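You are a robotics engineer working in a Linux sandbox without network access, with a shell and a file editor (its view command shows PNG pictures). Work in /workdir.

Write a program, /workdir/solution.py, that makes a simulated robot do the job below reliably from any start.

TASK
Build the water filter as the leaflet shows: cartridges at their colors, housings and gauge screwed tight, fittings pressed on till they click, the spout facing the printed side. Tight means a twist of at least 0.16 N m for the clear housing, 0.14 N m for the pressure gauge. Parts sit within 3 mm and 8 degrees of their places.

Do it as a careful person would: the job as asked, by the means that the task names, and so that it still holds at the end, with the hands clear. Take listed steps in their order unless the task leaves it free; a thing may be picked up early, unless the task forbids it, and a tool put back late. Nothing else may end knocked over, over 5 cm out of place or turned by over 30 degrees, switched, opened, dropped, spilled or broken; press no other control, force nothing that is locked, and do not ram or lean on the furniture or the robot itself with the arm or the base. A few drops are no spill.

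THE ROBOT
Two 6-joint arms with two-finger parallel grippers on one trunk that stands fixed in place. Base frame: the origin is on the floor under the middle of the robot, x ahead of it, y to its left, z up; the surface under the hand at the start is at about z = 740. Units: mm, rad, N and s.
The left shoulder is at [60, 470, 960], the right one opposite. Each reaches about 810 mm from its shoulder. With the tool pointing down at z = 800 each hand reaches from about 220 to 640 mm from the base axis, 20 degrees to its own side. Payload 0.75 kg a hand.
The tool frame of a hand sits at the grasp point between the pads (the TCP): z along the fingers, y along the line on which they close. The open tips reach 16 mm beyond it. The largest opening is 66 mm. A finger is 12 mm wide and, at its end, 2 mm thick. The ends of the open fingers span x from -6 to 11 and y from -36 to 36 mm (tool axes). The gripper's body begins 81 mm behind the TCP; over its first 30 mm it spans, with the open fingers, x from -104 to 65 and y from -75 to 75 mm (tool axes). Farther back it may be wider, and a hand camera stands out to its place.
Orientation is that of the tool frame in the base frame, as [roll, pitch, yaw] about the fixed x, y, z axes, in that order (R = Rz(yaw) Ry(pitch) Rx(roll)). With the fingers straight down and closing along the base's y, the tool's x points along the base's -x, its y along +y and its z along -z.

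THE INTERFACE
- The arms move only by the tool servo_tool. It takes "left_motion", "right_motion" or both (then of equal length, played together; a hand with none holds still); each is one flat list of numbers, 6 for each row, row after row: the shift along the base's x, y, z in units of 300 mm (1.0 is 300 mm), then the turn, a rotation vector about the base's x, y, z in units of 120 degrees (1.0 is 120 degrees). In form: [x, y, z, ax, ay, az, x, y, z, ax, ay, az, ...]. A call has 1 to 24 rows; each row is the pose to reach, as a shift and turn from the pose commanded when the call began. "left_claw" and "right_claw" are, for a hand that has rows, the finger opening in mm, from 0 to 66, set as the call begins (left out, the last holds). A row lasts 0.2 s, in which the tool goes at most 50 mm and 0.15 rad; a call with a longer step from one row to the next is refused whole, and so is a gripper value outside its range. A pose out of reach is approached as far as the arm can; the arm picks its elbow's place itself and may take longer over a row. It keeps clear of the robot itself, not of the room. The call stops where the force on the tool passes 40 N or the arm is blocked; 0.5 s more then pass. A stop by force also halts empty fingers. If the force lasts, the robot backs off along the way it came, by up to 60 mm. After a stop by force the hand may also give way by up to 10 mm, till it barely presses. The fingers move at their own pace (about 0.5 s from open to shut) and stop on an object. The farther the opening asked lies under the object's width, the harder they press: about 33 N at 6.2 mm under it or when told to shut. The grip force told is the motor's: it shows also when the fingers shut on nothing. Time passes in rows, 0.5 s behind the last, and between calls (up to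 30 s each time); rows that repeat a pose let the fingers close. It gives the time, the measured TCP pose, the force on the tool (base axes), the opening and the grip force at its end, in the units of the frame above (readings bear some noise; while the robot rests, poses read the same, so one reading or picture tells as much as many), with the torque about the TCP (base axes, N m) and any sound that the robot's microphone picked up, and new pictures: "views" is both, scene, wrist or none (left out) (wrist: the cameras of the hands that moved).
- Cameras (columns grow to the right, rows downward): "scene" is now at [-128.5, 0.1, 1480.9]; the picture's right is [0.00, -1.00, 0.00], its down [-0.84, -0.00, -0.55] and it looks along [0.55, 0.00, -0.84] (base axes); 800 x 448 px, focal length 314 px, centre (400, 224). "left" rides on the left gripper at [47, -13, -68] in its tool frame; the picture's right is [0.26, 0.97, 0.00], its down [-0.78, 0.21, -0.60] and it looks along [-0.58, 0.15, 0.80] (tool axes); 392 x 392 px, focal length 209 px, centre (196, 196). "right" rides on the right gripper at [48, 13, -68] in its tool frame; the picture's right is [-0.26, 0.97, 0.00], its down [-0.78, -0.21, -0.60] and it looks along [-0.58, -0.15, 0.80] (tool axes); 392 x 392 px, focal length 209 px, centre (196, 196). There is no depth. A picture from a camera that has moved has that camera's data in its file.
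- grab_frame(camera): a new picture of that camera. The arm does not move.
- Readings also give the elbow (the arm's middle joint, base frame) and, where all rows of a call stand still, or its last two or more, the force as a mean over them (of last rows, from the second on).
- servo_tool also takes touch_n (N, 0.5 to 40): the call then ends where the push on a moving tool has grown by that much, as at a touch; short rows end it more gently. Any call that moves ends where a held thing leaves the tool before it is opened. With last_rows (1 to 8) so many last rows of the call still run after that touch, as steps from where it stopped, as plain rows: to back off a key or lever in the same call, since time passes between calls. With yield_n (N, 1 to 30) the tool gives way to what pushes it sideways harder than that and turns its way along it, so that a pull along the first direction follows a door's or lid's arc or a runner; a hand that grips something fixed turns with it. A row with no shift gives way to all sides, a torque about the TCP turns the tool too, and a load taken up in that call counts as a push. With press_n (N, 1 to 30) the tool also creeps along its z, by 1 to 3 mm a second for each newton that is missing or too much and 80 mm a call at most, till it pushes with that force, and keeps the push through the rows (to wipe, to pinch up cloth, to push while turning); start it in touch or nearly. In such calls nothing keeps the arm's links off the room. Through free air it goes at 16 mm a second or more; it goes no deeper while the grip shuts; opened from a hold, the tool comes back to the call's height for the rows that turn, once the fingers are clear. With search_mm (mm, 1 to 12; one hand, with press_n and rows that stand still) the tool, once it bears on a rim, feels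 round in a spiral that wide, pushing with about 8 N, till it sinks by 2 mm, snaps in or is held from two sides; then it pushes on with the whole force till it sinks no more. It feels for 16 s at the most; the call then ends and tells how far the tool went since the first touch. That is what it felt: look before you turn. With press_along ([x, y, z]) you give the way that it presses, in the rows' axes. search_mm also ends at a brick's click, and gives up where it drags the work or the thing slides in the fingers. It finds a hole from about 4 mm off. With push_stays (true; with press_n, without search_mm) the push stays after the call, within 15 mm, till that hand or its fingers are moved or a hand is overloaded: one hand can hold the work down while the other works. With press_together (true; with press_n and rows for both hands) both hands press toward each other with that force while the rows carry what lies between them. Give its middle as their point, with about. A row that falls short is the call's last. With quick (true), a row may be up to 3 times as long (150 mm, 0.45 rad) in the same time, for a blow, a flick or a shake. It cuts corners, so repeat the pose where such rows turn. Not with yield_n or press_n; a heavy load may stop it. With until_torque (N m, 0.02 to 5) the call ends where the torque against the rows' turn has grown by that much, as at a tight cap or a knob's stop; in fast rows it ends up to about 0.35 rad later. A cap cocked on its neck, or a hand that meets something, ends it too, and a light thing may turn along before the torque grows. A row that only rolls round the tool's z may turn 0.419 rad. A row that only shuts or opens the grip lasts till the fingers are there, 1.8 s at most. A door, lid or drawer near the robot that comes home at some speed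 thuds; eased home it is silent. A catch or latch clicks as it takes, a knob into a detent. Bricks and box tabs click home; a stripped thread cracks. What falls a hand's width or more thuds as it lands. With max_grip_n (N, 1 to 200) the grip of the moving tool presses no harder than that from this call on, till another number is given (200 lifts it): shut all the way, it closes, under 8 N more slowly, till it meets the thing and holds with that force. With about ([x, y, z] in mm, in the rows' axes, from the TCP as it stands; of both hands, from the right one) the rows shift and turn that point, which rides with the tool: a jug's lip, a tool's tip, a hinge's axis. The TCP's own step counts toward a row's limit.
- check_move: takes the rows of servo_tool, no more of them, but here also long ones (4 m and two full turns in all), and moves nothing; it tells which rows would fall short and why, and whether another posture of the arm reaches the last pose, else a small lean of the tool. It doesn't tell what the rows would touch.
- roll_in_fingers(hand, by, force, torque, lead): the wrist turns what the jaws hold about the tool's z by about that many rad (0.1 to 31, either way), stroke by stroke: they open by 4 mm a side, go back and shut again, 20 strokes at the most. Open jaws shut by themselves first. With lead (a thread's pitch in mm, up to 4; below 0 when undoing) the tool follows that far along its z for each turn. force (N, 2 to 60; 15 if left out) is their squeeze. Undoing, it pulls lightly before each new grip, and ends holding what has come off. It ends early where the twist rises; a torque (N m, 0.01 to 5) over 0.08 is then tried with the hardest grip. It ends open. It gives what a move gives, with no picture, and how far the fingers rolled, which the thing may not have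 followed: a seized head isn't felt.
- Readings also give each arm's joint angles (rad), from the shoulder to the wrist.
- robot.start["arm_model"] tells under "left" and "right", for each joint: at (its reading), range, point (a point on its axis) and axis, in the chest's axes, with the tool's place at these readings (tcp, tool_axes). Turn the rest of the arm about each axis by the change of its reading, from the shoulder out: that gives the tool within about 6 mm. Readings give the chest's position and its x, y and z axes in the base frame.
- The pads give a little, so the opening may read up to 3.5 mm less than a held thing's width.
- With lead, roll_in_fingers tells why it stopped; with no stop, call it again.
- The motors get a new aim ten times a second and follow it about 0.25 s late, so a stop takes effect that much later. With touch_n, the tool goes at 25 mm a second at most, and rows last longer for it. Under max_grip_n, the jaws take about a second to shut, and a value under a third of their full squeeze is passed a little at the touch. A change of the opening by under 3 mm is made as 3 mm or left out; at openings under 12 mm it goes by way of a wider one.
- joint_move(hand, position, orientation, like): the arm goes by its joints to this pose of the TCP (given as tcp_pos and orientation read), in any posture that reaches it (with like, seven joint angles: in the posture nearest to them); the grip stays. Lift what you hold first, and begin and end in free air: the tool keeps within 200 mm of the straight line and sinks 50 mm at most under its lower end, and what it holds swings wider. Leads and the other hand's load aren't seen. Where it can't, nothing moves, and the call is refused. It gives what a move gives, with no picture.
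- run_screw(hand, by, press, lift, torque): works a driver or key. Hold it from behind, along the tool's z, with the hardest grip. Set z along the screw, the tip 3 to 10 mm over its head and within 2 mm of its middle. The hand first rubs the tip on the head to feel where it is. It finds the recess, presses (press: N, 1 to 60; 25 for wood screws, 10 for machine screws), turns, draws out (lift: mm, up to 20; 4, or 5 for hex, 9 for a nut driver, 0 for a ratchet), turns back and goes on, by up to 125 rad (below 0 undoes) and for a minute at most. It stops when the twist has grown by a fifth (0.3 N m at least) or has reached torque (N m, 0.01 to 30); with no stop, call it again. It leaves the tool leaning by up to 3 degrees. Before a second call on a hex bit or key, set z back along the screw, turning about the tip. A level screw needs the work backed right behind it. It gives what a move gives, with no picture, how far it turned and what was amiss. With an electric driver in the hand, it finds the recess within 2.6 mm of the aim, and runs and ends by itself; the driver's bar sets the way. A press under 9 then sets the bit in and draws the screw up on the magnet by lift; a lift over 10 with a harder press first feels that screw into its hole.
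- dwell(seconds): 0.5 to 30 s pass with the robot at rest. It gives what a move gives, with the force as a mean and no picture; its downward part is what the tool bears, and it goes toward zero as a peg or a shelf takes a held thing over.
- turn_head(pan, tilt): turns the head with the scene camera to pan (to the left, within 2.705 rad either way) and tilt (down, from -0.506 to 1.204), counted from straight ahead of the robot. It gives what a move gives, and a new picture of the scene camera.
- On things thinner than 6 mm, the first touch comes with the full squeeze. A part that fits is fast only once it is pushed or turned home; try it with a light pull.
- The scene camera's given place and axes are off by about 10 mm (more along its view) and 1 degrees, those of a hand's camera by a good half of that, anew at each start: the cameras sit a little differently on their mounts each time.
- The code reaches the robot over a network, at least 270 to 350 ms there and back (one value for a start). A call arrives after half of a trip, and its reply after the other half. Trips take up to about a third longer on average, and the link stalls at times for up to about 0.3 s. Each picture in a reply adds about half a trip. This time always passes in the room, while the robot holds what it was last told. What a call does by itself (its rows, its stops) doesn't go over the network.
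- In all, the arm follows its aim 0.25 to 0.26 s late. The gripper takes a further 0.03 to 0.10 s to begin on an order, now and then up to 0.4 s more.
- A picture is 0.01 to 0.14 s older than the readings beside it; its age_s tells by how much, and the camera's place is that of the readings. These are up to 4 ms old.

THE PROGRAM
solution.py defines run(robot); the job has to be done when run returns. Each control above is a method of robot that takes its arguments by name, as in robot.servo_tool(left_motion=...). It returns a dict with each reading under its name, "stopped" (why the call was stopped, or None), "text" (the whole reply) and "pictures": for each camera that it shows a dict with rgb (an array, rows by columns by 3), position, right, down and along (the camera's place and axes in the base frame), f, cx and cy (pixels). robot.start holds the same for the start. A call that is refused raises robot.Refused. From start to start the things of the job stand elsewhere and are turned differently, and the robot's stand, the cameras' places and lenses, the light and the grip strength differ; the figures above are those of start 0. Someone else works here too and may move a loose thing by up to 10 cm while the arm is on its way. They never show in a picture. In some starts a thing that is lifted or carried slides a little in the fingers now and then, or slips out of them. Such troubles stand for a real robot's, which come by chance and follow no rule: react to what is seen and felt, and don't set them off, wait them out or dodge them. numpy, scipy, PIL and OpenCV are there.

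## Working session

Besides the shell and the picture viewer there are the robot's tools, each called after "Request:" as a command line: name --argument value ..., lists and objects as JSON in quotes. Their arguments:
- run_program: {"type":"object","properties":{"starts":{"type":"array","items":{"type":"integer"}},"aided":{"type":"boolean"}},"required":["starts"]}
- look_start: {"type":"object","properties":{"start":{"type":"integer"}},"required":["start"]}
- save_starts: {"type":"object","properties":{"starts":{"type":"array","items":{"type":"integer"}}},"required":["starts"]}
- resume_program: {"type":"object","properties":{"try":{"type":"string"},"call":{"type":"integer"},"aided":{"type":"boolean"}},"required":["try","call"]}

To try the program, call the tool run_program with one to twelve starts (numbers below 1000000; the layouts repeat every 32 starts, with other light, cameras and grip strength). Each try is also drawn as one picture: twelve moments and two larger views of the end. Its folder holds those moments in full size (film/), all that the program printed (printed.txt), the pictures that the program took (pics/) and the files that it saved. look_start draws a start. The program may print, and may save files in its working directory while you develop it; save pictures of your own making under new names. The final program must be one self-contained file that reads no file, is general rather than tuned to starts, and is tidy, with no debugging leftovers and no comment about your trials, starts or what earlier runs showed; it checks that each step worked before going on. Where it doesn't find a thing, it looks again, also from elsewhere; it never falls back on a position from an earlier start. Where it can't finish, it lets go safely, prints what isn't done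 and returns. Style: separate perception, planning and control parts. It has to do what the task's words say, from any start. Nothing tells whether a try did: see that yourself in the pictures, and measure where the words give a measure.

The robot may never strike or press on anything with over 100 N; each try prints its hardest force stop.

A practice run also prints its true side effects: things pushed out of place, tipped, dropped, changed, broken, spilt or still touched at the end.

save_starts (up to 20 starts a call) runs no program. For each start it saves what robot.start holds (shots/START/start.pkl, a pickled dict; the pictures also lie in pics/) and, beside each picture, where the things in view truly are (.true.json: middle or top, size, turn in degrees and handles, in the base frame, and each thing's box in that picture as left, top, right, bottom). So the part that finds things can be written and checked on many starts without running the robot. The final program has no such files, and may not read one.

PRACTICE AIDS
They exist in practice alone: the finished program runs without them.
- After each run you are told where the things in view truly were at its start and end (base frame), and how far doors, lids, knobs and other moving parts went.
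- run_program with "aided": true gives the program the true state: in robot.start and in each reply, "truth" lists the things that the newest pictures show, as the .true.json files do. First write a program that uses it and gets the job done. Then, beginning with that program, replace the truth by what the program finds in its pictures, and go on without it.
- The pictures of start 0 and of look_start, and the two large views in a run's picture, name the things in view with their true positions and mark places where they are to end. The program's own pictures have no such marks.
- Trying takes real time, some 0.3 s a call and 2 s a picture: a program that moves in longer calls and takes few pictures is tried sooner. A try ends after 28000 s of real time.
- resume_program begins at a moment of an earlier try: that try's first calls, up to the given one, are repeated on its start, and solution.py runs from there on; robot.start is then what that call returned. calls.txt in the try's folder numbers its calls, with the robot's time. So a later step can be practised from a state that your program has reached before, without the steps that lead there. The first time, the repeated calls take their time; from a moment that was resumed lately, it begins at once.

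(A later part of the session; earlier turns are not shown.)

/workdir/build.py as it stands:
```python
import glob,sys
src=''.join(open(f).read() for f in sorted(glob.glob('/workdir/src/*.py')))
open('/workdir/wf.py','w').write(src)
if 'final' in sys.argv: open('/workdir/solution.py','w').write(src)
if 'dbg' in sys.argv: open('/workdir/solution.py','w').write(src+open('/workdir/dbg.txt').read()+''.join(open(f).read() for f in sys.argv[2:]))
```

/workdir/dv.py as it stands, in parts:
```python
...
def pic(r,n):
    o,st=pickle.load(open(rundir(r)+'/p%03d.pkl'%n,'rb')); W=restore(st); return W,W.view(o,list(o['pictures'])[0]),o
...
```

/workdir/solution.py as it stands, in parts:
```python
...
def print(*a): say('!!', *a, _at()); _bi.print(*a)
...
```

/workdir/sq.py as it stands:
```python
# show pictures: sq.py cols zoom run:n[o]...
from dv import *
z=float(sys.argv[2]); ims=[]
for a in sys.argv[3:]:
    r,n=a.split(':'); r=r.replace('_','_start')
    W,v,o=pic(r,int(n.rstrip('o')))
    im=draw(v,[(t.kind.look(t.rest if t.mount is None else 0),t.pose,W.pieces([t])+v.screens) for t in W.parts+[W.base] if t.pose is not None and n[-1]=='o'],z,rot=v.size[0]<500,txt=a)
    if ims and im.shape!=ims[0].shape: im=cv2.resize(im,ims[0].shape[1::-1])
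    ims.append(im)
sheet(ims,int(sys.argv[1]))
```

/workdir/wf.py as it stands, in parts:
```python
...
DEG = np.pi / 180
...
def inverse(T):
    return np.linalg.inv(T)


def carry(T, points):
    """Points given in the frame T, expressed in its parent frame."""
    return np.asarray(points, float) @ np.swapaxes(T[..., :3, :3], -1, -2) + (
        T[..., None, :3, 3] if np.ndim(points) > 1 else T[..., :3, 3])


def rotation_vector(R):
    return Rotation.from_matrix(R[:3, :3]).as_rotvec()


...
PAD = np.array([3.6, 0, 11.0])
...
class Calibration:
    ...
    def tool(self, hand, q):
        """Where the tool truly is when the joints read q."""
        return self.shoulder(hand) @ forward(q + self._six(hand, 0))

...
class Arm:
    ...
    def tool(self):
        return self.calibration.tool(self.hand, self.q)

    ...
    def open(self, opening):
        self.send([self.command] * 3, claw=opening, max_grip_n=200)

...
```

```bash
cd /workdir; grep -n -B7 -A12 "left the tool; the commanded pose is now the measured one \[" runs/035_start9/t.txt | grep -v "    base p" | cut -c1-180; echo; grep -n -B7 -A6 "left the tool; the commanded pose is now the measured one \[" runs/035_start17/t.txt | grep -v "    base p" | cut -c1-180
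```

```text
494-    refine p199 clear housing r2 ok share 0.89 n93 [ 571.2 -307. ] rest 1 est-true [ 0.8 -0.8  0.8] tilt 90/90
495-  pick clear housing right cost 7.7 grasp 47 w 56.5 lean 0>0 to [ 461.5 -172.4] rest 1 [1344 p199 3088s]
496-    refine p200 clear housing r5 ok share 0.92 n104 [ 571.5 -306.9] rest 1 est-true [ 1.  -0.7  0.8] tilt 90/90
497-    glide left 0.1 [-1.2 -0.3 -0.1  0.   0.1  0.2] F -0.6 [1354 p200 3099s]
498-    gripped w 55.6 err [ 3.   0.2  1.  -0.  -0.9 -0.1] q [18. 56. 54. -3. 70. 14.] [1356 p200 3101s]
499-      STOP stopped in row 9 (right hand): the held thing left the tool; the commanded pose is now the
500:!! Mishap: stopped in row 9 (right hand): the held thing left the tool; the commanded pose is now the measured one [1358 p200 3104s]
501-STEP clear housing of stage 2    [1363 p200 3110s]
503-    discover p201 [('clear housing', [573.0, -324.0]), ('spout', [509.0, -547.0])]
504-    refine p202 clear housing r25 ok share 0.97 n78 [ 575.2 -324.5] rest 1 est-true [ 0.8 -0.3 -0.2] tilt 90/90
505-  pick clear housing right cost 9.2 grasp 47 w 56.5 lean 0>0 to [ 435.1 -207. ] rest 1 [1366 p202 3149s]
506-    refine p203 clear housing r5 ok share 0.85 n96 [ 575.3 -324.8] rest 1 est-true [ 0.9 -0.6 -0.2] tilt 90/90
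507-    glide left -0.4 [0.2 1.1 0.4 0.2 0.  0.1] F -0.8 [1373 p203 3160s]
508-    gripped w 54.6 err [-1.5 -1.7 -0.1 -0.3  0.1 -0.1] q [16. 56. 54. -3. 69. 12.] [1375 p203 3162s]
509-    held p204 clear housing FAIL 
510-    glide left 1.7 [-1.  -1.  -1.7 -0.2  0.1 -0.2] F 4.7 [1384 p204 3182s]
511-STEP clear housing of stage 2    [1387 p204 3186s]
--
558-    refine p222 clear housing r5 FAIL share 0.11 n23 [ 403.7 -157.3] rest 1 est-true [18.1 18.8  0.8] tilt 90/90
559-    refine p222 clear housing r60 ok share 0.11 n23 [ 387.  -176.6] rest 1 est-true [ 1.4 -0.5  0.8] tilt 90/90
560-  pick clear housing left cost 4.7 grasp 7 w 57.6 lean 40>50 to [355. 435.] rest 0 [1594 p222 3871s]
561-    refine p223 clear housing r5 ok share 0.95 n195 [ 386.8 -176.1] rest 1 est-true [ 1.2 -0.   0.8] tilt 90/90
562-    glide left 0.1 [-1.6  0.1 -0.1 -0.   0.1  0. ] F -0.6 [1599 p223 3880s]
563-    gripped w 55.6 err [-2.1 -1.1  0.4 -0.6 -0.  -0.7] q [-70.  60.  55.  35.  34. -49.] [1603 p223 3884s]
564-      STOP stopped in row 6 (left hand): the held thing left the tool; the commanded pose is now the 
565:!! Mishap: stopped in row 6 (left hand): the held thing left the tool; the commanded pose is now the measured one [1605 p223 3887s]
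566-STEP clear housing of stage 3    [1611 p223 3894s]
568-    discover p224 [('clear housing', [402.0, -165.0])]
569-    refine p225 clear housing r25 ok share 0.89 n142 [ 402.  -165.9] rest 1 est-true [ 0.4  0.2 -0.2] tilt 90/90
570-  pick clear housing left cost 6.7 grasp 34 w 56.5 lean 50>40 to [355. 435.] rest 0 [1615 p225 3910s]
571-    refine p226 clear housing r5 ok share 0.88 n206 [ 402.5 -166.6] rest 1 est-true [ 0.9 -0.6 -0.2] tilt 90/90
572-    glide left 0.1 [-0.2  0.3 -0.1 -0.3  0.  -0.1] F 0.1 [1620 p226 3917s]
573-    gripped w 55.2 err [-0.   0.7  0.  -0.3  0.  -0.1] q [-69.  62.  55.  54.  26. -66.] [1621 p226 3919s]
574-    held p227 clear housing share 0.98 n323 [-1.6  0.7 -0.   0.3 -0.3  0.1] est-true [-1.1  0.9 -0. ] tilt 0/0
575-    glide left 2.6 [-1.3 -0.2 -2.6  0.2 -0.1  0.2] F 7.5 [1628 p227 3935s]
576-STEP clear housing of stage 3    [1631 p227 3939s]

273-    measure p103 rubber seal ok share 0.83 n64 [-0.5  1.8  3.5  0.2 -0.9  0.7] est-true [ 0.3  1.4 -5.9] tilt 27/12
274-    refine p103 rubber seal r5 ok share 0.83 n64 [422.3 209.3] rest None est-true [ 0.3  1.4 -5.9] tilt 27/12
275-    glide left -0.7 [ 0.2 -0.8  0.7 -0.4 -0.1  0.1] F -1.2 [670 p103 1345s]
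276-    gripped w 29.2 err [-0.1 -0.4  0.1 -0.3 -0.4 -0.3] q [-34.  37.  83.  -1.  73. -51.] [673 p103 1351s]
278-    held p104 rubber seal share 0.67 n56 [-0.4 -0.4  3.9 -0.2 -1.9 -0.1] est-true [ 1.   0.9 -1.4] tilt 38/2
279-      STOP stopped in row 1 (left hand): the held thing left the tool; the commanded pose is now the 
280:!! Mishap: stopped in row 1 (left hand): the held thing left the tool; the commanded pose is now the measured one [693 p104 1383s]
281-STEP rubber seal of stage 2    [698 p104 1390s]
283-    discover p105 [('rubber seal', None)]
284-    refine p106 rubber seal r2 ok share 0.80 n66 [651.8 432.7] rest 0 est-true [ 3.3 -0.8  0.5] tilt 0/0
285-    refine p106 black cartridge r25 ok share 0.88 n106 [715.4 503.1] rest 0 est-true [ 5.  -0.4  0. ] tilt 0/0
286-  pick rubber seal left cost 1.6 grasp 8 w 30 lean 10>10 to [424.4 207.7] rest None [701 p106 1397s]
```

```bash
cd /workdir; python3 sq.py 2 2 035_23:88o 035_23:90o; cp v/a.png v/b.png; python3 - <<'EOF'
from dv import *
for n in (88,89,90,91):
    W,v,o=pic('035_start23',n); print(n,[(t['centre'],t.get('tilt')) for t in o['truth'] if 'gauge' in t['name']])
W,v,o=pic('035_start23',89)
a=cv2.imread('v/b.png'); b=cv2.resize(v.image[:,:,::-1].astype(np.uint8),None,fx=3,fy=3)[350:950,700:700+a.shape[1]]
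cv2.imwrite('v/a.png',np.vstack([a,b]))
EOF
sed -n 545,556p runs/035_start23/calls.txt | cut -c1-250
```

```text
88 [([437.0, -240.0, 756.0], 0)]
89 []
90 []
91 []
545 1172.1 s servo_tool
546 1173.1 s servo_tool
547 1174.9 s servo_tool
548 1177.5 s servo_tool
549 1178.5 s joint_move
550 1179.5 s servo_tool
551 1181.2 s servo_tool
552 1182.8 s servo_tool
553 1187.1 s servo_tool
554 1188.1 s joint_move
555 1189.4 s turn_head
556 1198.2 s servo_tool
```

View /workdir/v/a.png

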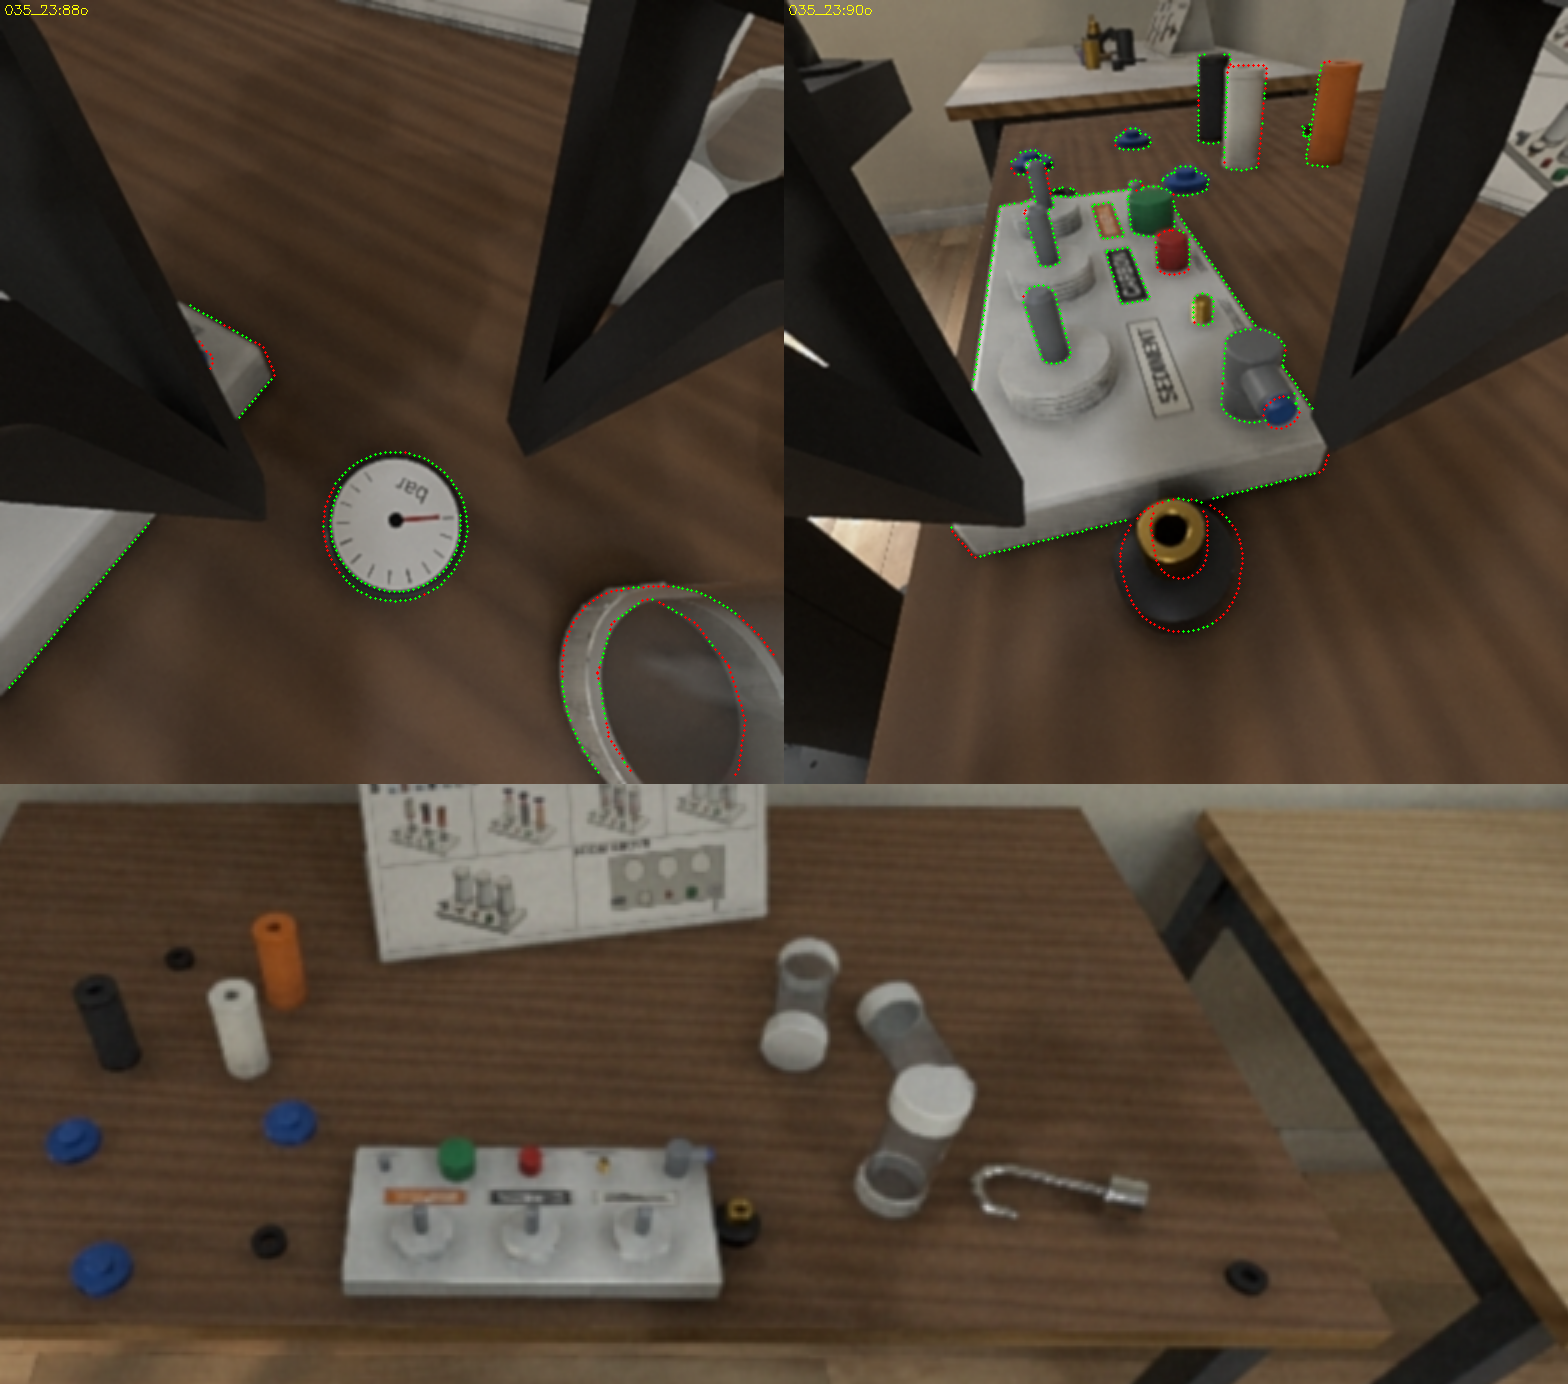

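```bash
cd /workdir; awk '/STEP inlet elbow/{f=1} /STEP red/{f=0} f' runs/035_start9/t.txt | grep -v "    base p\|None)\]" | cut -c1-170 | head -70; grep -n "elbow" runs/035_start9/t.txt | head -12 | cut -c1-170
```

```text
STEP inlet elbow    [158 p30 629s]
    refine p32 clear housing r2 ok share 0.86 n90 [ 553.3 -210.6] rest 1 est-true [ 1.4 -0.6  0.8] tilt 90/90
    refine p32 inlet elbow r2 ok share 0.91 n52 [ 688.8 -171.6] rest 2 est-true [2.8 9.3 1.6] tilt 91/90
  pick clear housing right cost 7.9 grasp 47 w 56.5 lean 0>90 to [ 340. -420.] rest 0 [162 p32 639s]
    refine p33 clear housing r5 ok share 0.87 n97 [ 553.2 -210.8] rest 1 est-true [ 1.3 -0.9  0.8] tilt 90/90
    glide left -0.4 [ 1.1  1.1  0.4  0.2 -0.3 -0.1] F 1.5 [166 p33 644s]
    gripped w 55.6 err [ 0.5  0.2  0.8  0.  -0.2  0.1] q [28. 62. 41. -3. 76.  5.] [169 p33 646s]
    held p34 clear housing FAIL 
    glide left 2.0 [-0.6  0.7 -2.   0.1  0.1 -0.1] F 8.2 [177 p34 661s]
STEP inlet elbow    [180 p34 664s]
    refine p36 inlet elbow r1 ok share 0.90 n86 [ 689.6 -171.8] rest 2 est-true [3.6 9.2 1.6] tilt 91/90
  pick inlet elbow right cost 10.7 grasp 91 w 38.4 lean 50>50 to [ 517.4 -599.8] rest 2 [187 p36 687s]
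    refine p37 inlet elbow r5 ok share 0.83 n83 [ 689.3 -171.6] rest 2 est-true [3.3 9.3 1.6] tilt 91/90
    glide left 0.5 [-0.6 -0.6 -0.5  0.  -0.4 -0.2] F -0.4 [193 p37 694s]
    gripped w 37.2 err [-0.  -0.4 -0.4 -0.1  0.2  0.7] q [ 34.  66.  51. -62.  34.  83.] [196 p37 697s]
    held p38 inlet elbow share 0.62 n82 [-0.4 -0.7  1.1 -0.  -0.  -0.1] est-true [-4.7  2.6  2.2] tilt 90/90
    glide left 2.9 [-2.1  1.1 -2.9 -0.1  0.6 -0. ] F 4.4 [204 p38 713s]
STEP inlet elbow    [207 p38 716s]
    refine p40 inlet elbow r5 FAIL share 0.62 n61 [ 522.2 -586.1] rest 2 est-true [-3.7  1.7  1.6] tilt 91/90
    refine p40 inlet elbow r60 FAIL share 0.62 n61 [ 522.2 -586.1] rest 2 est-true [-3.7  1.7  1.6] tilt 91/90
!! Mishap: the inlet elbow is not where it was [213 p40 729s]
STEP inlet elbow    [218 p40 735s]
    discover p41 [('inlet elbow', [518.0, -585.0])]
    refine p42 inlet elbow r25 FAIL share 0.52 n53 [ 517.7 -585.2] rest 2 est-true [-8.2  2.6  1.6] tilt 91/90
    refine p42 inlet elbow r60 FAIL share 0.52 n53 [ 517.7 -585.2] rest 2 est-true [-8.2  2.6  1.6] tilt 91/90
!! Mishap: the inlet elbow is not where it was [221 p42 749s]
STEP inlet elbow    [226 p42 755s]
    discover p46 [('inlet elbow', [285.0, 14.0])]
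    refine p46 inlet elbow r25 FAIL share 0.37 n10 [285.4  14.5] rest 2 notruth
    refine p47 white cartridge r25 ok share 1.00 n48 [454.4 323.2] rest 0 est-true [ 0.6 -0.8  0. ] tilt 0/0
    discover p47 [('inlet elbow', [292.0, 308.0])]
    refine p47 inlet elbow r25 FAIL share 0.15 n5 [291.8 308.2] rest 0 notruth
    discover p48 [('inlet elbow', [529.0, -602.0])]
    refine p49 inlet elbow r25 ok share 0.10 n11 [ 520.9 -586.3] rest 2 est-true [-5.   1.5  1.6] tilt 91/90
  pick inlet elbow right cost 7.7 grasp 197 w 38.4 lean 50>40 to [ 460. -420.] rest 0 [244 p49 811s]
    refine p50 inlet elbow r5 FAIL share 0.30 n28 [ 520.9 -586.3] rest 2 est-true [-5.   1.5  1.6] tilt 91/90
!! Mishap: the inlet elbow is not where it was [247 p50 818s]
STEP inlet elbow    [252 p50 824s]
    refine p52 inlet elbow r25 FAIL share 0.66 n52 [ 520.9 -586.3] rest 2 est-true [-5.   1.5  1.6] tilt 91/90
    refine p52 inlet elbow r60 FAIL share 0.66 n52 [ 520.9 -586.3] rest 2 est-true [-5.   1.5  1.6] tilt 91/90
!! Mishap: the inlet elbow is not where it was [255 p52 838s]
STEP inlet elbow    [260 p52 844s]
    discover p57 [('inlet elbow', [292.0, 305.0])]
    refine p57 inlet elbow r25 FAIL share 0.24 n8 [292.1 305.4] rest 0 notruth
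    discover p58 [('inlet elbow', [453.0, -528.0])]
    refine p59 inlet elbow r25 FAIL share 0.03 n3 [ 453.2 -527.7] rest 1 notruth
    refine p59 inlet elbow r60 FAIL share 0.03 n3 [ 453.2 -527.7] rest 1 notruth
!! Mishap: the inlet elbow is not where it was [278 p59 906s]
STEP inlet elbow    [283 p59 913s]
    discover p63 [('inlet elbow', [289.0, 68.0])]
    refine p63 inlet elbow r25 FAIL share 0.19 n5 [288.9  68.1] rest 1 notruth
    discover p64 [('inlet elbow', [298.0, 114.0])]
    refine p65 inlet elbow r25 FAIL share 0.08 n5 [298.1 114.4] rest 0 notruth
    refine p65 inlet elbow r60 FAIL share 0.08 n5 [298.1 114.4] rest 0 notruth
!! Mishap: the inlet elbow is not where it was [298 p65 955s]
STEP inlet elbow    [303 p65 961s]
    refine p74 clear housing r5 ok share 0.75 n110 [ 339.8 -420.5] rest 0 est-true [ 1.9 -0.6  0.4] tilt 0/0
!! Mishap: no inlet elbow is in sight [323 p74 1016s]
STEP inlet elbow    [329 p74 1026s]
    discover p75 [('inlet elbow', [518.0, -585.0])]
    refine p76 inlet elbow r25 FAIL share 0.53 n53 [ 517.7 -585.1] rest 2 est-true [-8.2  2.7  1.6] tilt 91/90
    refine p76 inlet elbow r60 FAIL share 0.53 n53 [ 517.7 -585.1] rest 2 est-true [-8.2  2.7  1.6] tilt 91/90
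!! Mishap: the inlet elbow is not where it was [332 p76 1045s]
STEP inlet elbow    [337 p76 1051s]
!! Mishap: no inlet elbow is in sight [361 p85 1123s]
STEP inlet elbow    [367 p85 1132s]
    discover p86 [('inlet elbow', [518.0, -585.0])]
    refine p87 inlet elbow r25 ok share 0.88 n71 [ 520.7 -586.5] rest 2 est-true [-5.2  1.3  1.6] tilt 91/90
  pick inlet elbow right cost 15.4 grasp 83 w 38.4 lean 30>60 to [ 325. -600.] rest 0 [370 p87 1158s]
    refine p88 inlet elbow r5 ok share 0.89 n93 [ 520.8 -586.7] rest 2 est-true [-5.1  1.1  1.6] tilt 91/90
23:    refine p18 inlet elbow r25 ok share 0.27 n12 [ 688.9 -172.6] rest 2 est-true [2.3 8.7 1.6] tilt 91/90
52:STEP inlet elbow    [158 p30 629s]
55:    refine p32 inlet elbow r2 ok share 0.91 n52 [ 688.8 -171.6] rest 2 est-true [2.8 9.3 1.6] tilt 91/90
62:STEP inlet elbow    [180 p34 664s]
64:    refine p36 inlet elbow r1 ok share 0.90 n86 [ 689.6 -171.8] rest 2 est-true [3.6 9.2 1.6] tilt 91/90
65:  pick inlet elbow right cost 10.7 grasp 91 w 38.4 lean 50>50 to [ 517.4 -599.8] rest 2 [187 p36 687s]
66:    refine p37 inlet elbow r5 ok share 0.83 n83 [ 689.3 -171.6] rest 2 est-true [3.3 9.3 1.6] tilt 91/90
69:    held p38 inlet elbow share 0.62 n82 [-0.4 -0.7  1.1 -0.  -0.  -0.1] est-true [-4.7  2.6  2.2] tilt 90/90
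71:STEP inlet elbow    [207 p38 716s]
73:    refine p40 inlet elbow r5 FAIL share 0.62 n61 [ 522.2 -586.1] rest 2 est-true [-3.7  1.7  1.6] tilt 91/90
74:    refine p40 inlet elbow r60 FAIL share 0.62 n61 [ 522.2 -586.1] rest 2 est-true [-3.7  1.7  1.6] tilt 91/90
75:!! Mishap: the inlet elbow is not where it was [213 p40 729s]
```

```bash
cd /workdir; for s in 27 9; do echo == $s; awk '/STEP spout/{f=1} f' runs/035_start$s/t.txt | grep -v "None)\]" | cut -c1-170 | head -70; done
```

```text
== 27
STEP spout    [1584 p183 3964s]
    base p184 share 0.98 n96 moved [-0.1  0.1  0. ] est-true [-2.9  0.9] -0.4
    refine p185 spout r2 ok share 0.61 n102 [ 415.6 -396.4] rest 1 est-true [-10.   13.1   0.4] tilt 96/96
  pick spout right cost 9.7 grasp 29 w 34 lean 3>3 to [ 425.7 -135.7] rest 1 [1589 p185 3980s]
    refine p186 spout r5 ok share 0.61 n106 [ 415.6 -396.7] rest 1 est-true [-10.   12.7   0.4] tilt 96/96
    glide left 0.2 [ 0.1  0.6 -0.2 -0.   0.1 -0.1] F 0.9 [1598 p186 3989s]
    gripped w 33.4 err [-0.9  0.3 -0.   0.1  0.3 -0. ] q [ 17.  31. 106.  -3.  44. -28.] [1599 p186 3991s]
    held p187 spout share 0.61 n125 [ 0.4 -2.2  1.3  0.3 -1.   0.1] est-true [17.4  2.  -1.5] tilt 96/97
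    glide left -0.1 [ 0.3  0.8  0.1  0.3 -0.4 -0.1] F -0.7 [1607 p187 4009s]
STEP spout    [1610 p187 4012s]
    base p188 share 0.98 n96 moved [-0.  0.  0.] est-true [-2.9  0.9] -0.4
    refine p189 spout r5 ok share 0.69 n192 [414.6 -76.7] rest 1 est-true [17.7  1.1  0.4] tilt 96/96
  pick spout left cost 7.1 grasp 79 w 34 lean 42>55 to [522.3 429.8] rest None [1617 p189 4028s]
    refine p190 spout r5 ok share 0.68 n206 [414.7 -76.7] rest 1 est-true [17.9  1.1  0.4] tilt 96/96
    glide left 0.0 [-1.2  0.1 -0.  -0.1  0.   0.1] F -2.0 [1624 p190 4036s]
    gripped w 33.4 err [-1.8  0.1  0.3 -0.1 -0.2  0.1] q [ -52.   64.   51.  -37.   33. -125.] [1628 p190 4039s]
    base p191 share 0.88 n198 moved [ 0.2 -0.  -0.1] est-true [-2.9  1.1] -0.4
    held p191 spout share 0.89 n217 [-0.2 -0.5  0.6 -0.   1.5  0.7] est-true [-17.5   0.1   0.1] tilt 2/1
    enter left -1.1 [ 0.3  0.8  5.1  0.6 -0.2 -0.2] F 1.8 q [ 16.  47.  87. -57.  75. 136.] [1655 p191 4096s]
    glide left 0.2 [ 0.1  0.5 -0.2 -0.1 -0.   0.3] F 1.6 [1657 p191 4106s]
    base p192 share 0.81 n149 moved [-0.5  0.8  0.1] est-true [-3.7  0.5] -0.3
    held p192 spout share 0.91 n224 [ 0.1 -0.1  0.1  0.  -0.  -0. ] est-true [-16.9   0.6   0.1] tilt 0/0
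      heard snap
    press True dz -1.1 F 9.5 ft [7.9, 7.1, 11.9] [1659 p192 4121s]
STEP spout part   [1662 p192 4131s]
    base p193 share 0.90 n185 moved [-0.2 -0.7  0. ] est-true [-3.   0.3] -0.3
    measure p193 spout ok share 0.74 n225 [ 0.2  0.2  0.2  0.9  0.  -6.3] est-true [-17.6   1.2   0.2] tilt 0/1
    sits False [1663 p193 4132s]
    base p194 share 0.98 n175 moved [ 0.6 -0.2 -0.1] est-true [-2.8  0.9] -0.4
    measure p194 spout ok share 0.76 n96 [-0.1 -0.1 -0.2  0.2  0.2 -7. ] est-true [-17.6   1.4  -0.3] tilt 0/0
    sits False [1665 p194 4136s]
!! Mishap: the spout does not sit well [1665 p194 4136s]
STEP spout part  fixed [1671 p194 4144s]
    base p195 share 1.00 n160 moved [ 0.  -0.2  0. ] est-true [-2.7  0.9] -0.4
    measure p195 spout ok share 0.85 n111 [ 0.  -0.2 -0.4 -0.2 -0.2 -7.2] est-true [-17.9   1.9  -0.5] tilt 0/0
    sits False [1673 p195 4148s]
!! Mishap: the spout does not sit well [1673 p195 4148s]
STEP spout part  fixed [1678 p195 4155s]
    base p196 share 1.00 n247 moved [ 0.6 -0.   0. ] est-true [-2.7  1.5] -0.3
    measure p196 spout ok share 0.68 n69 [-0.1  0.2 -0.1  0.9 -0.1 -5.6] est-true [-18.    1.1  -0.2] tilt 0/1
    sits True [1680 p196 4159s]
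!! The filter is built. [1685 p196 4164s]
== 9
STEP spout    [1767 p235 4481s]
    base p236 share 0.98 n84 moved [-0.2  0.1 -0. ] est-true [-3.4  4. ] -0.3
    refine p237 spout r25 ok share 0.60 n93 [ 507.7 -546.4] rest 1 est-true [ -7.8 -16.1   0.4] tilt 96/96
  pick spout right cost 13.7 grasp 82 w 34 lean 4>4 to [ 329.3 -104.3] rest 1 [1772 p237 4495s]
    refine p238 spout r5 ok share 0.71 n143 [ 509.2 -545.9] rest 1 est-true [ -6.3 -15.8   0.4] tilt 96/96
    glide left 0.4 [-0.7 -1.1 -0.4  0.  -0.  -0.1] F -0.3 [1780 p238 4502s]
    gripped w 33.4 err [ 1.7  0.3  0.1 -0.1 -0.7  0.1] q [ -6.  30. 108.  -6.  39.  29.] [1784 p238 4505s]
    held p239 spout share 0.71 n147 [ 0.1 -0.4 -0.4  1.5 -0.5 -0.1] est-true [-17.8  -4.2   1.2] tilt 99/98
    glide left 0.6 [ 0.3 -0.9 -0.6  0.4 -0.  -0. ] F -1.3 [1792 p239 4522s]
STEP spout    [1795 p239 4525s]
    base p240 share 0.98 n84 moved [-0.1  0.  -0. ] est-true [-3.4  4. ] -0.3
    refine p241 spout r5 ok share 0.70 n106 [ 340.3 -166.3] rest 1 est-true [-16.5  -6.3   0.4] tilt 96/96
    refine p241 spout r1 ok share 0.70 n106 [ 340.2 -166.4] rest 1 est-true [-16.5  -6.4   0.4] tilt 96/96
  pick spout left cost 11.1 grasp 97 w 34 lean 23>23 to [459.2 486.7] rest 1 [1802 p241 4543s]
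    refine p242 spout r5 ok share 0.61 n100 [ 340.6 -166.1] rest 1 est-true [-16.1  -6.1   0.4] tilt 96/96
    glide left 0.5 [ 0.1  0.6 -0.5  0.   0.1  0.1] F -1.4 [1811 p242 4552s]
    gripped w 32.8 err [ 0.9  1.1 -0.8  0.  -0.3 -0. ] q [-69.  64.  43.  13.  53.  11.] [1812 p242 4554s]
    held p243 spout share 0.89 n187 [ 0.4 -1.  -1.3  0.  -0.6 -0.3] est-true [14.6 -7.5  1.1] tilt 96/97
    glide left 1.9 [-0.3 -0.8 -1.9 -0.2 -0.2  0.1] F 6.5 [1819 p243 4570s]
STEP spout    [1822 p243 4574s]
    base p244 share 0.98 n84 moved [-0.  0. -0.] est-true [-3.4  4. ] -0.3
    refine p245 spout r5 ok share 0.74 n217 [489.8 540.4] rest 1 est-true [14.5 -7.5  0.4] tilt 96/96
  pick spout left cost 7.0 grasp 79 w 34 lean 42>55 to [442.9 237.4] rest None [1827 p245 4586s]
    refine p246 spout r5 ok share 0.71 n220 [490.  540.7] rest 1 est-true [14.7 -7.2  0.4] tilt 96/96
    glide left -0.1 [ 0.5  0.6  0.1  0.1  0.2 -0.2] F 0.8 [1833 p246 4593s]
    gripped w 33.4 err [ 0.1  0.4  0.4  0.1  0.2 -0.1] q [ 17.  51.  78. -27.  84. -28.] [1834 p246 4595s]
    base p247 share 0.91 n198 moved [ 0.3 -0.3  0.1] est-true [-3.1  4.2] -0.2
    held p247 spout share 0.78 n207 [ 0.3 -0.2 -0.4 -0.1 -0.6 -0.3] est-true [-17.8   1.3   0.2] tilt 1/1
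    enter left -0.0 [ 0.2  0.1  4.   0.1 -0.5  0.1] F -0.6 q [ -9.  39. 105. -69.  61. 139.] [1857 p247 4635s]
    glide left 0.4 [ 0.1 -0.  -0.4 -0.   0.   0.2] F 0.9 [1861 p247 4657s]
    base p248 share 0.76 n126 moved [-0.2  0.5  0.2] est-true [-3.6  4.1] -0.1
    held p248 spout share 0.83 n222 [-0.  -0.   0.1  0.   0.   0. ] est-true [-17.4   1.6   0.4] tilt 1/0
      heard snap
    press True dz -1.1 F 9.5 ft [3.3, 2.9, 14.8] [1864 p248 4685s]
STEP spout part   [1867 p248 4696s]
    base p249 share 0.97 n182 moved [-0.2 -0.3 -0. ] est-true [-3.3  3.9] -0.1
    measure p249 spout ok share 0.77 n251 [ 0.4  0.1  0.4  1.1 -0.2 -0.6] est-true [-18.    1.5   0.4] tilt 0/1
    sits True [1868 p249 4698s]
!! The filter is built. [1874 p249 4706s]
```

```bash
cd /workdir; cat > t42.py <<'EOF'
from dv import *
r,a,b,p=sys.argv[1],*map(int,sys.argv[2:5])
W,v,o=pic(r,p); T0=None
for l in open(f'runs/{r}/c.txt'):
    w=l.split()
    if a<=int(w[0])<=b:
        x=np.array(w[2:],float); h={'l':'left','r':'right'}[w[1]]; T=W.calibration.tool(h,x[6:12]*DEG); T0=T if T0 is None else T0
        print(w[0],'lead',(x[:6]-x[6:12]).round(1),'dq',(x[6:12]).round(1),'dp',(carry(T,PAD)-carry(T0,PAD)).round(1),'rot',(rotation_vector(T@inverse(T0))/DEG).round(1),'F',x[12:15],'M',x[15:18],x[18])
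EOF
python3 t42.py 035_start27 1655 1663 192; echo; python3 t42.py 035_start9 1860 1868 248; python3 - <<'EOF'
from dv import *
for n in (191,192,193,194):
    W,v,o=pic('035_start27',n); print(n,[(t['name'],t['yaw']) for t in o['truth'] if t['name'] in('chrome spout','filter base')])
EOF
```

```text
1655 lead [ 0.1  0.1 -0.2  0.5  0.3 -0.5] dq [ 16.2  47.2  87.3 -57.3  75.1 135.6] dp [0. 0. 0.] rot [-0.  0. -0.] F [ 1.7 -1.9  5.3] M [-0.2  -0.01 -0.18] 33.2
1656 lead [ 0.1 -0.3 -0.2  0.4 -0.2 -0.1] dq [ 16.2  47.9  86.8 -56.9  75.1 135.8] dp [-0.1  0.5 -4.1] rot [ 0.2  0.1 -0.4] F [-7.4 -6.9  5.7] M [-0.14 -0.06  0.05] 33.2
1657 lead [ 0.  -0.2 -0.3  0.3  0.  -0.1] dq [ 16.   48.   86.8 -56.7  74.5 136.1] dp [ 0.2  0.2 -6.7] rot [ 0.7 -0.2 -0.5] F [-4.2 -2.8  5.8] M [-0.28  0.04 -0.09] 33.2
1658 lead [ 0.  -0.3 -0.2  0.2 -0.1 -0.1] dq [ 16.   48.   86.7 -56.6  74.6 136.1] dp [ 0.2  0.2 -6.8] rot [ 0.7 -0.2 -0.6] F [-4.8 -1.3  6.9] M [-0.07  0.01  0.04] 33.2
1659 lead [-1.   0.4  0.3  1.5 -0.4  0.3] dq [ 15.6  47.8  86.4 -55.4  74.1 135.9] dp [ 0.3 -0.2 -8. ] rot [ 2.1 -0.4 -1.5] F [ 7.9  7.1 11.9] M [-0.43  0.15  0.07] 33.2
1660 lead [ 0.1 -1.5 -0.3 -0.4  0.1  0.3] dq [ 15.6  47.8  86.4 -55.4  74.1 135.7] dp [ 0.3 -0.1 -7.9] rot [ 2.1 -0.3 -1.4] F [-1.1 -1.6 -1.4] M [0.13 0.16 0.09] 33.2
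1661 lead [ 0.  -1.5 -0.3 -0.2  0.1 -0.2] dq [ 15.6  47.8  86.4 -55.5  74.1 136.2] dp [ 0.5 -0.1 -7.7] rot [ 1.9 -0.6 -1.6] F [-1.1 -1.4  0.1] M [0.19 0.03 0.01] 56.2
1662 lead [ 0.1 -2.4 -1.  -0.2  0.5 -0.3] dq [ 19.6  45.7  84.6 -52.7  78.6 134.8] dp [-0.9 34.2 16.9] rot [ 2.  -0.8 -1.3] F [-2.7 -2.6 -7.3] M [ 0.15 -0.18  0.21] 56.2
1663 lead [ 0.1 -2.4 -0.9 -0.2  0.5 -0.2] dq [ 19.6  45.7  84.6 -52.7  78.6 134.8] dp [-0.5 34.4 17.3] rot [ 2.  -0.9 -1.3] F [-0.9 -1.4 -6.3] M [ 0.17 -0.17  0.24] 56.2

1860 lead [ 0.  -0.2  0.1 -0.2 -0.3  0.3] dq [ -9.5  39.4 105.1 -69.3  60.3 140.7] dp [0. 0. 0.] rot [-0. -0.  0.] F [ 3.2 -2.1  3.7] M [-0.23  0.2  -0.27] 33.4
1861 lead [-0.2 -0.2  0.1 -0.3 -0.4  0.1] dq [ -9.5  39.7 105.1 -69.4  60.2 141.1] dp [-0.4  0.1 -2.2] rot [ 0.  -0.1 -0.1] F [0.8 0.7 5.7] M [-0.2   0.18 -0.23] 33.4
1862 lead [-0.2 -0.2 -0.  -0.2 -0.3  0. ] dq [ -9.5  39.7 105.2 -69.5  60.1 141.1] dp [-0.4  0.1 -2.3] rot [ 0.  -0.1 -0. ] F [-0.4  0.   6.4] M [-0.02  0.08 -0.15] 33.4
1863 lead [-1.   0.5 -0.   1.5 -0.3 -0. ] dq [ -9.8  39.4 105.1 -68.7  59.7 141.1] dp [-0.7 -0.5 -2.6] rot [ 0.7 -0.7 -0.7] F [ 4.1  4.3 10.9] M [-0.44  0.15 -0.05] 33.4
1864 lead [-1.2  0.9  0.4  1.7 -0.3  0.3] dq [-10.1  39.4 104.8 -67.8  59.2 140.8] dp [-0.6 -0.8 -3.6] rot [ 1.6 -1.2 -1.3] F [ 3.3  2.9 14.8] M [-0.41  0.14  0.03] 33.4
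1865 lead [ 0.  -1.3 -0.2 -0.5  0.2  0.6] dq [-10.2  39.4 104.6 -67.4  59.3 140.2] dp [-0.5 -0.8 -3.5] rot [ 1.7 -0.9 -1.3] F [-8.5 -1.1 -2.9] M [ 0.08 -0.18  0.32] 33.4
1866 lead [ 0.  -1.3 -0.2 -0.5  0.2  0.4] dq [-10.2  39.4 104.6 -67.5  59.2 140.4] dp [-0.2 -0.8 -3.5] rot [ 1.7 -1.  -1.3] F [ 1.5 -0.6 -3.1] M [-0.02  0.04  0.01] 56.2
1867 lead [ 0.2 -2.4  0.3 -0.4  0.3  0.1] dq [ -5.7  35.9 105.  -62.9  63.1 138.3] dp [ 3.7 31.2 20.3] rot [ 1.8 -0.9 -1.5] F [ 8.  -1.7 -8.3] M [ 0.2  -0.23  0.29] 56.2
1868 lead [ 0.2 -2.4  0.2 -0.3  0.4  0.1] dq [ -5.7  35.8 105.1 -63.   63.  138.4] dp [ 3.6 31.3 20.5] rot [ 1.8 -0.9 -1.4] F [ 7.7 -2.2 -8.7] M [ 0.16 -0.19  0.32] 56.2
191 [('filter base', 93.0), ('chrome spout', 87.0)]
192 [('filter base', 93.0), ('chrome spout', 86.0)]
193 [('filter base', 93.0), ('chrome spout', 85.0)]
194 [('filter base', 93.0), ('chrome spout', 85.0)]
```

```bash
cd /workdir; python3 sq.py 4 1.6 035_9:38o 035_9:40o 035_9:42o 035_9:49o 035_9:50o 035_9:52o 035_9:87o 035_9:88o
```

```text
(no output)
```

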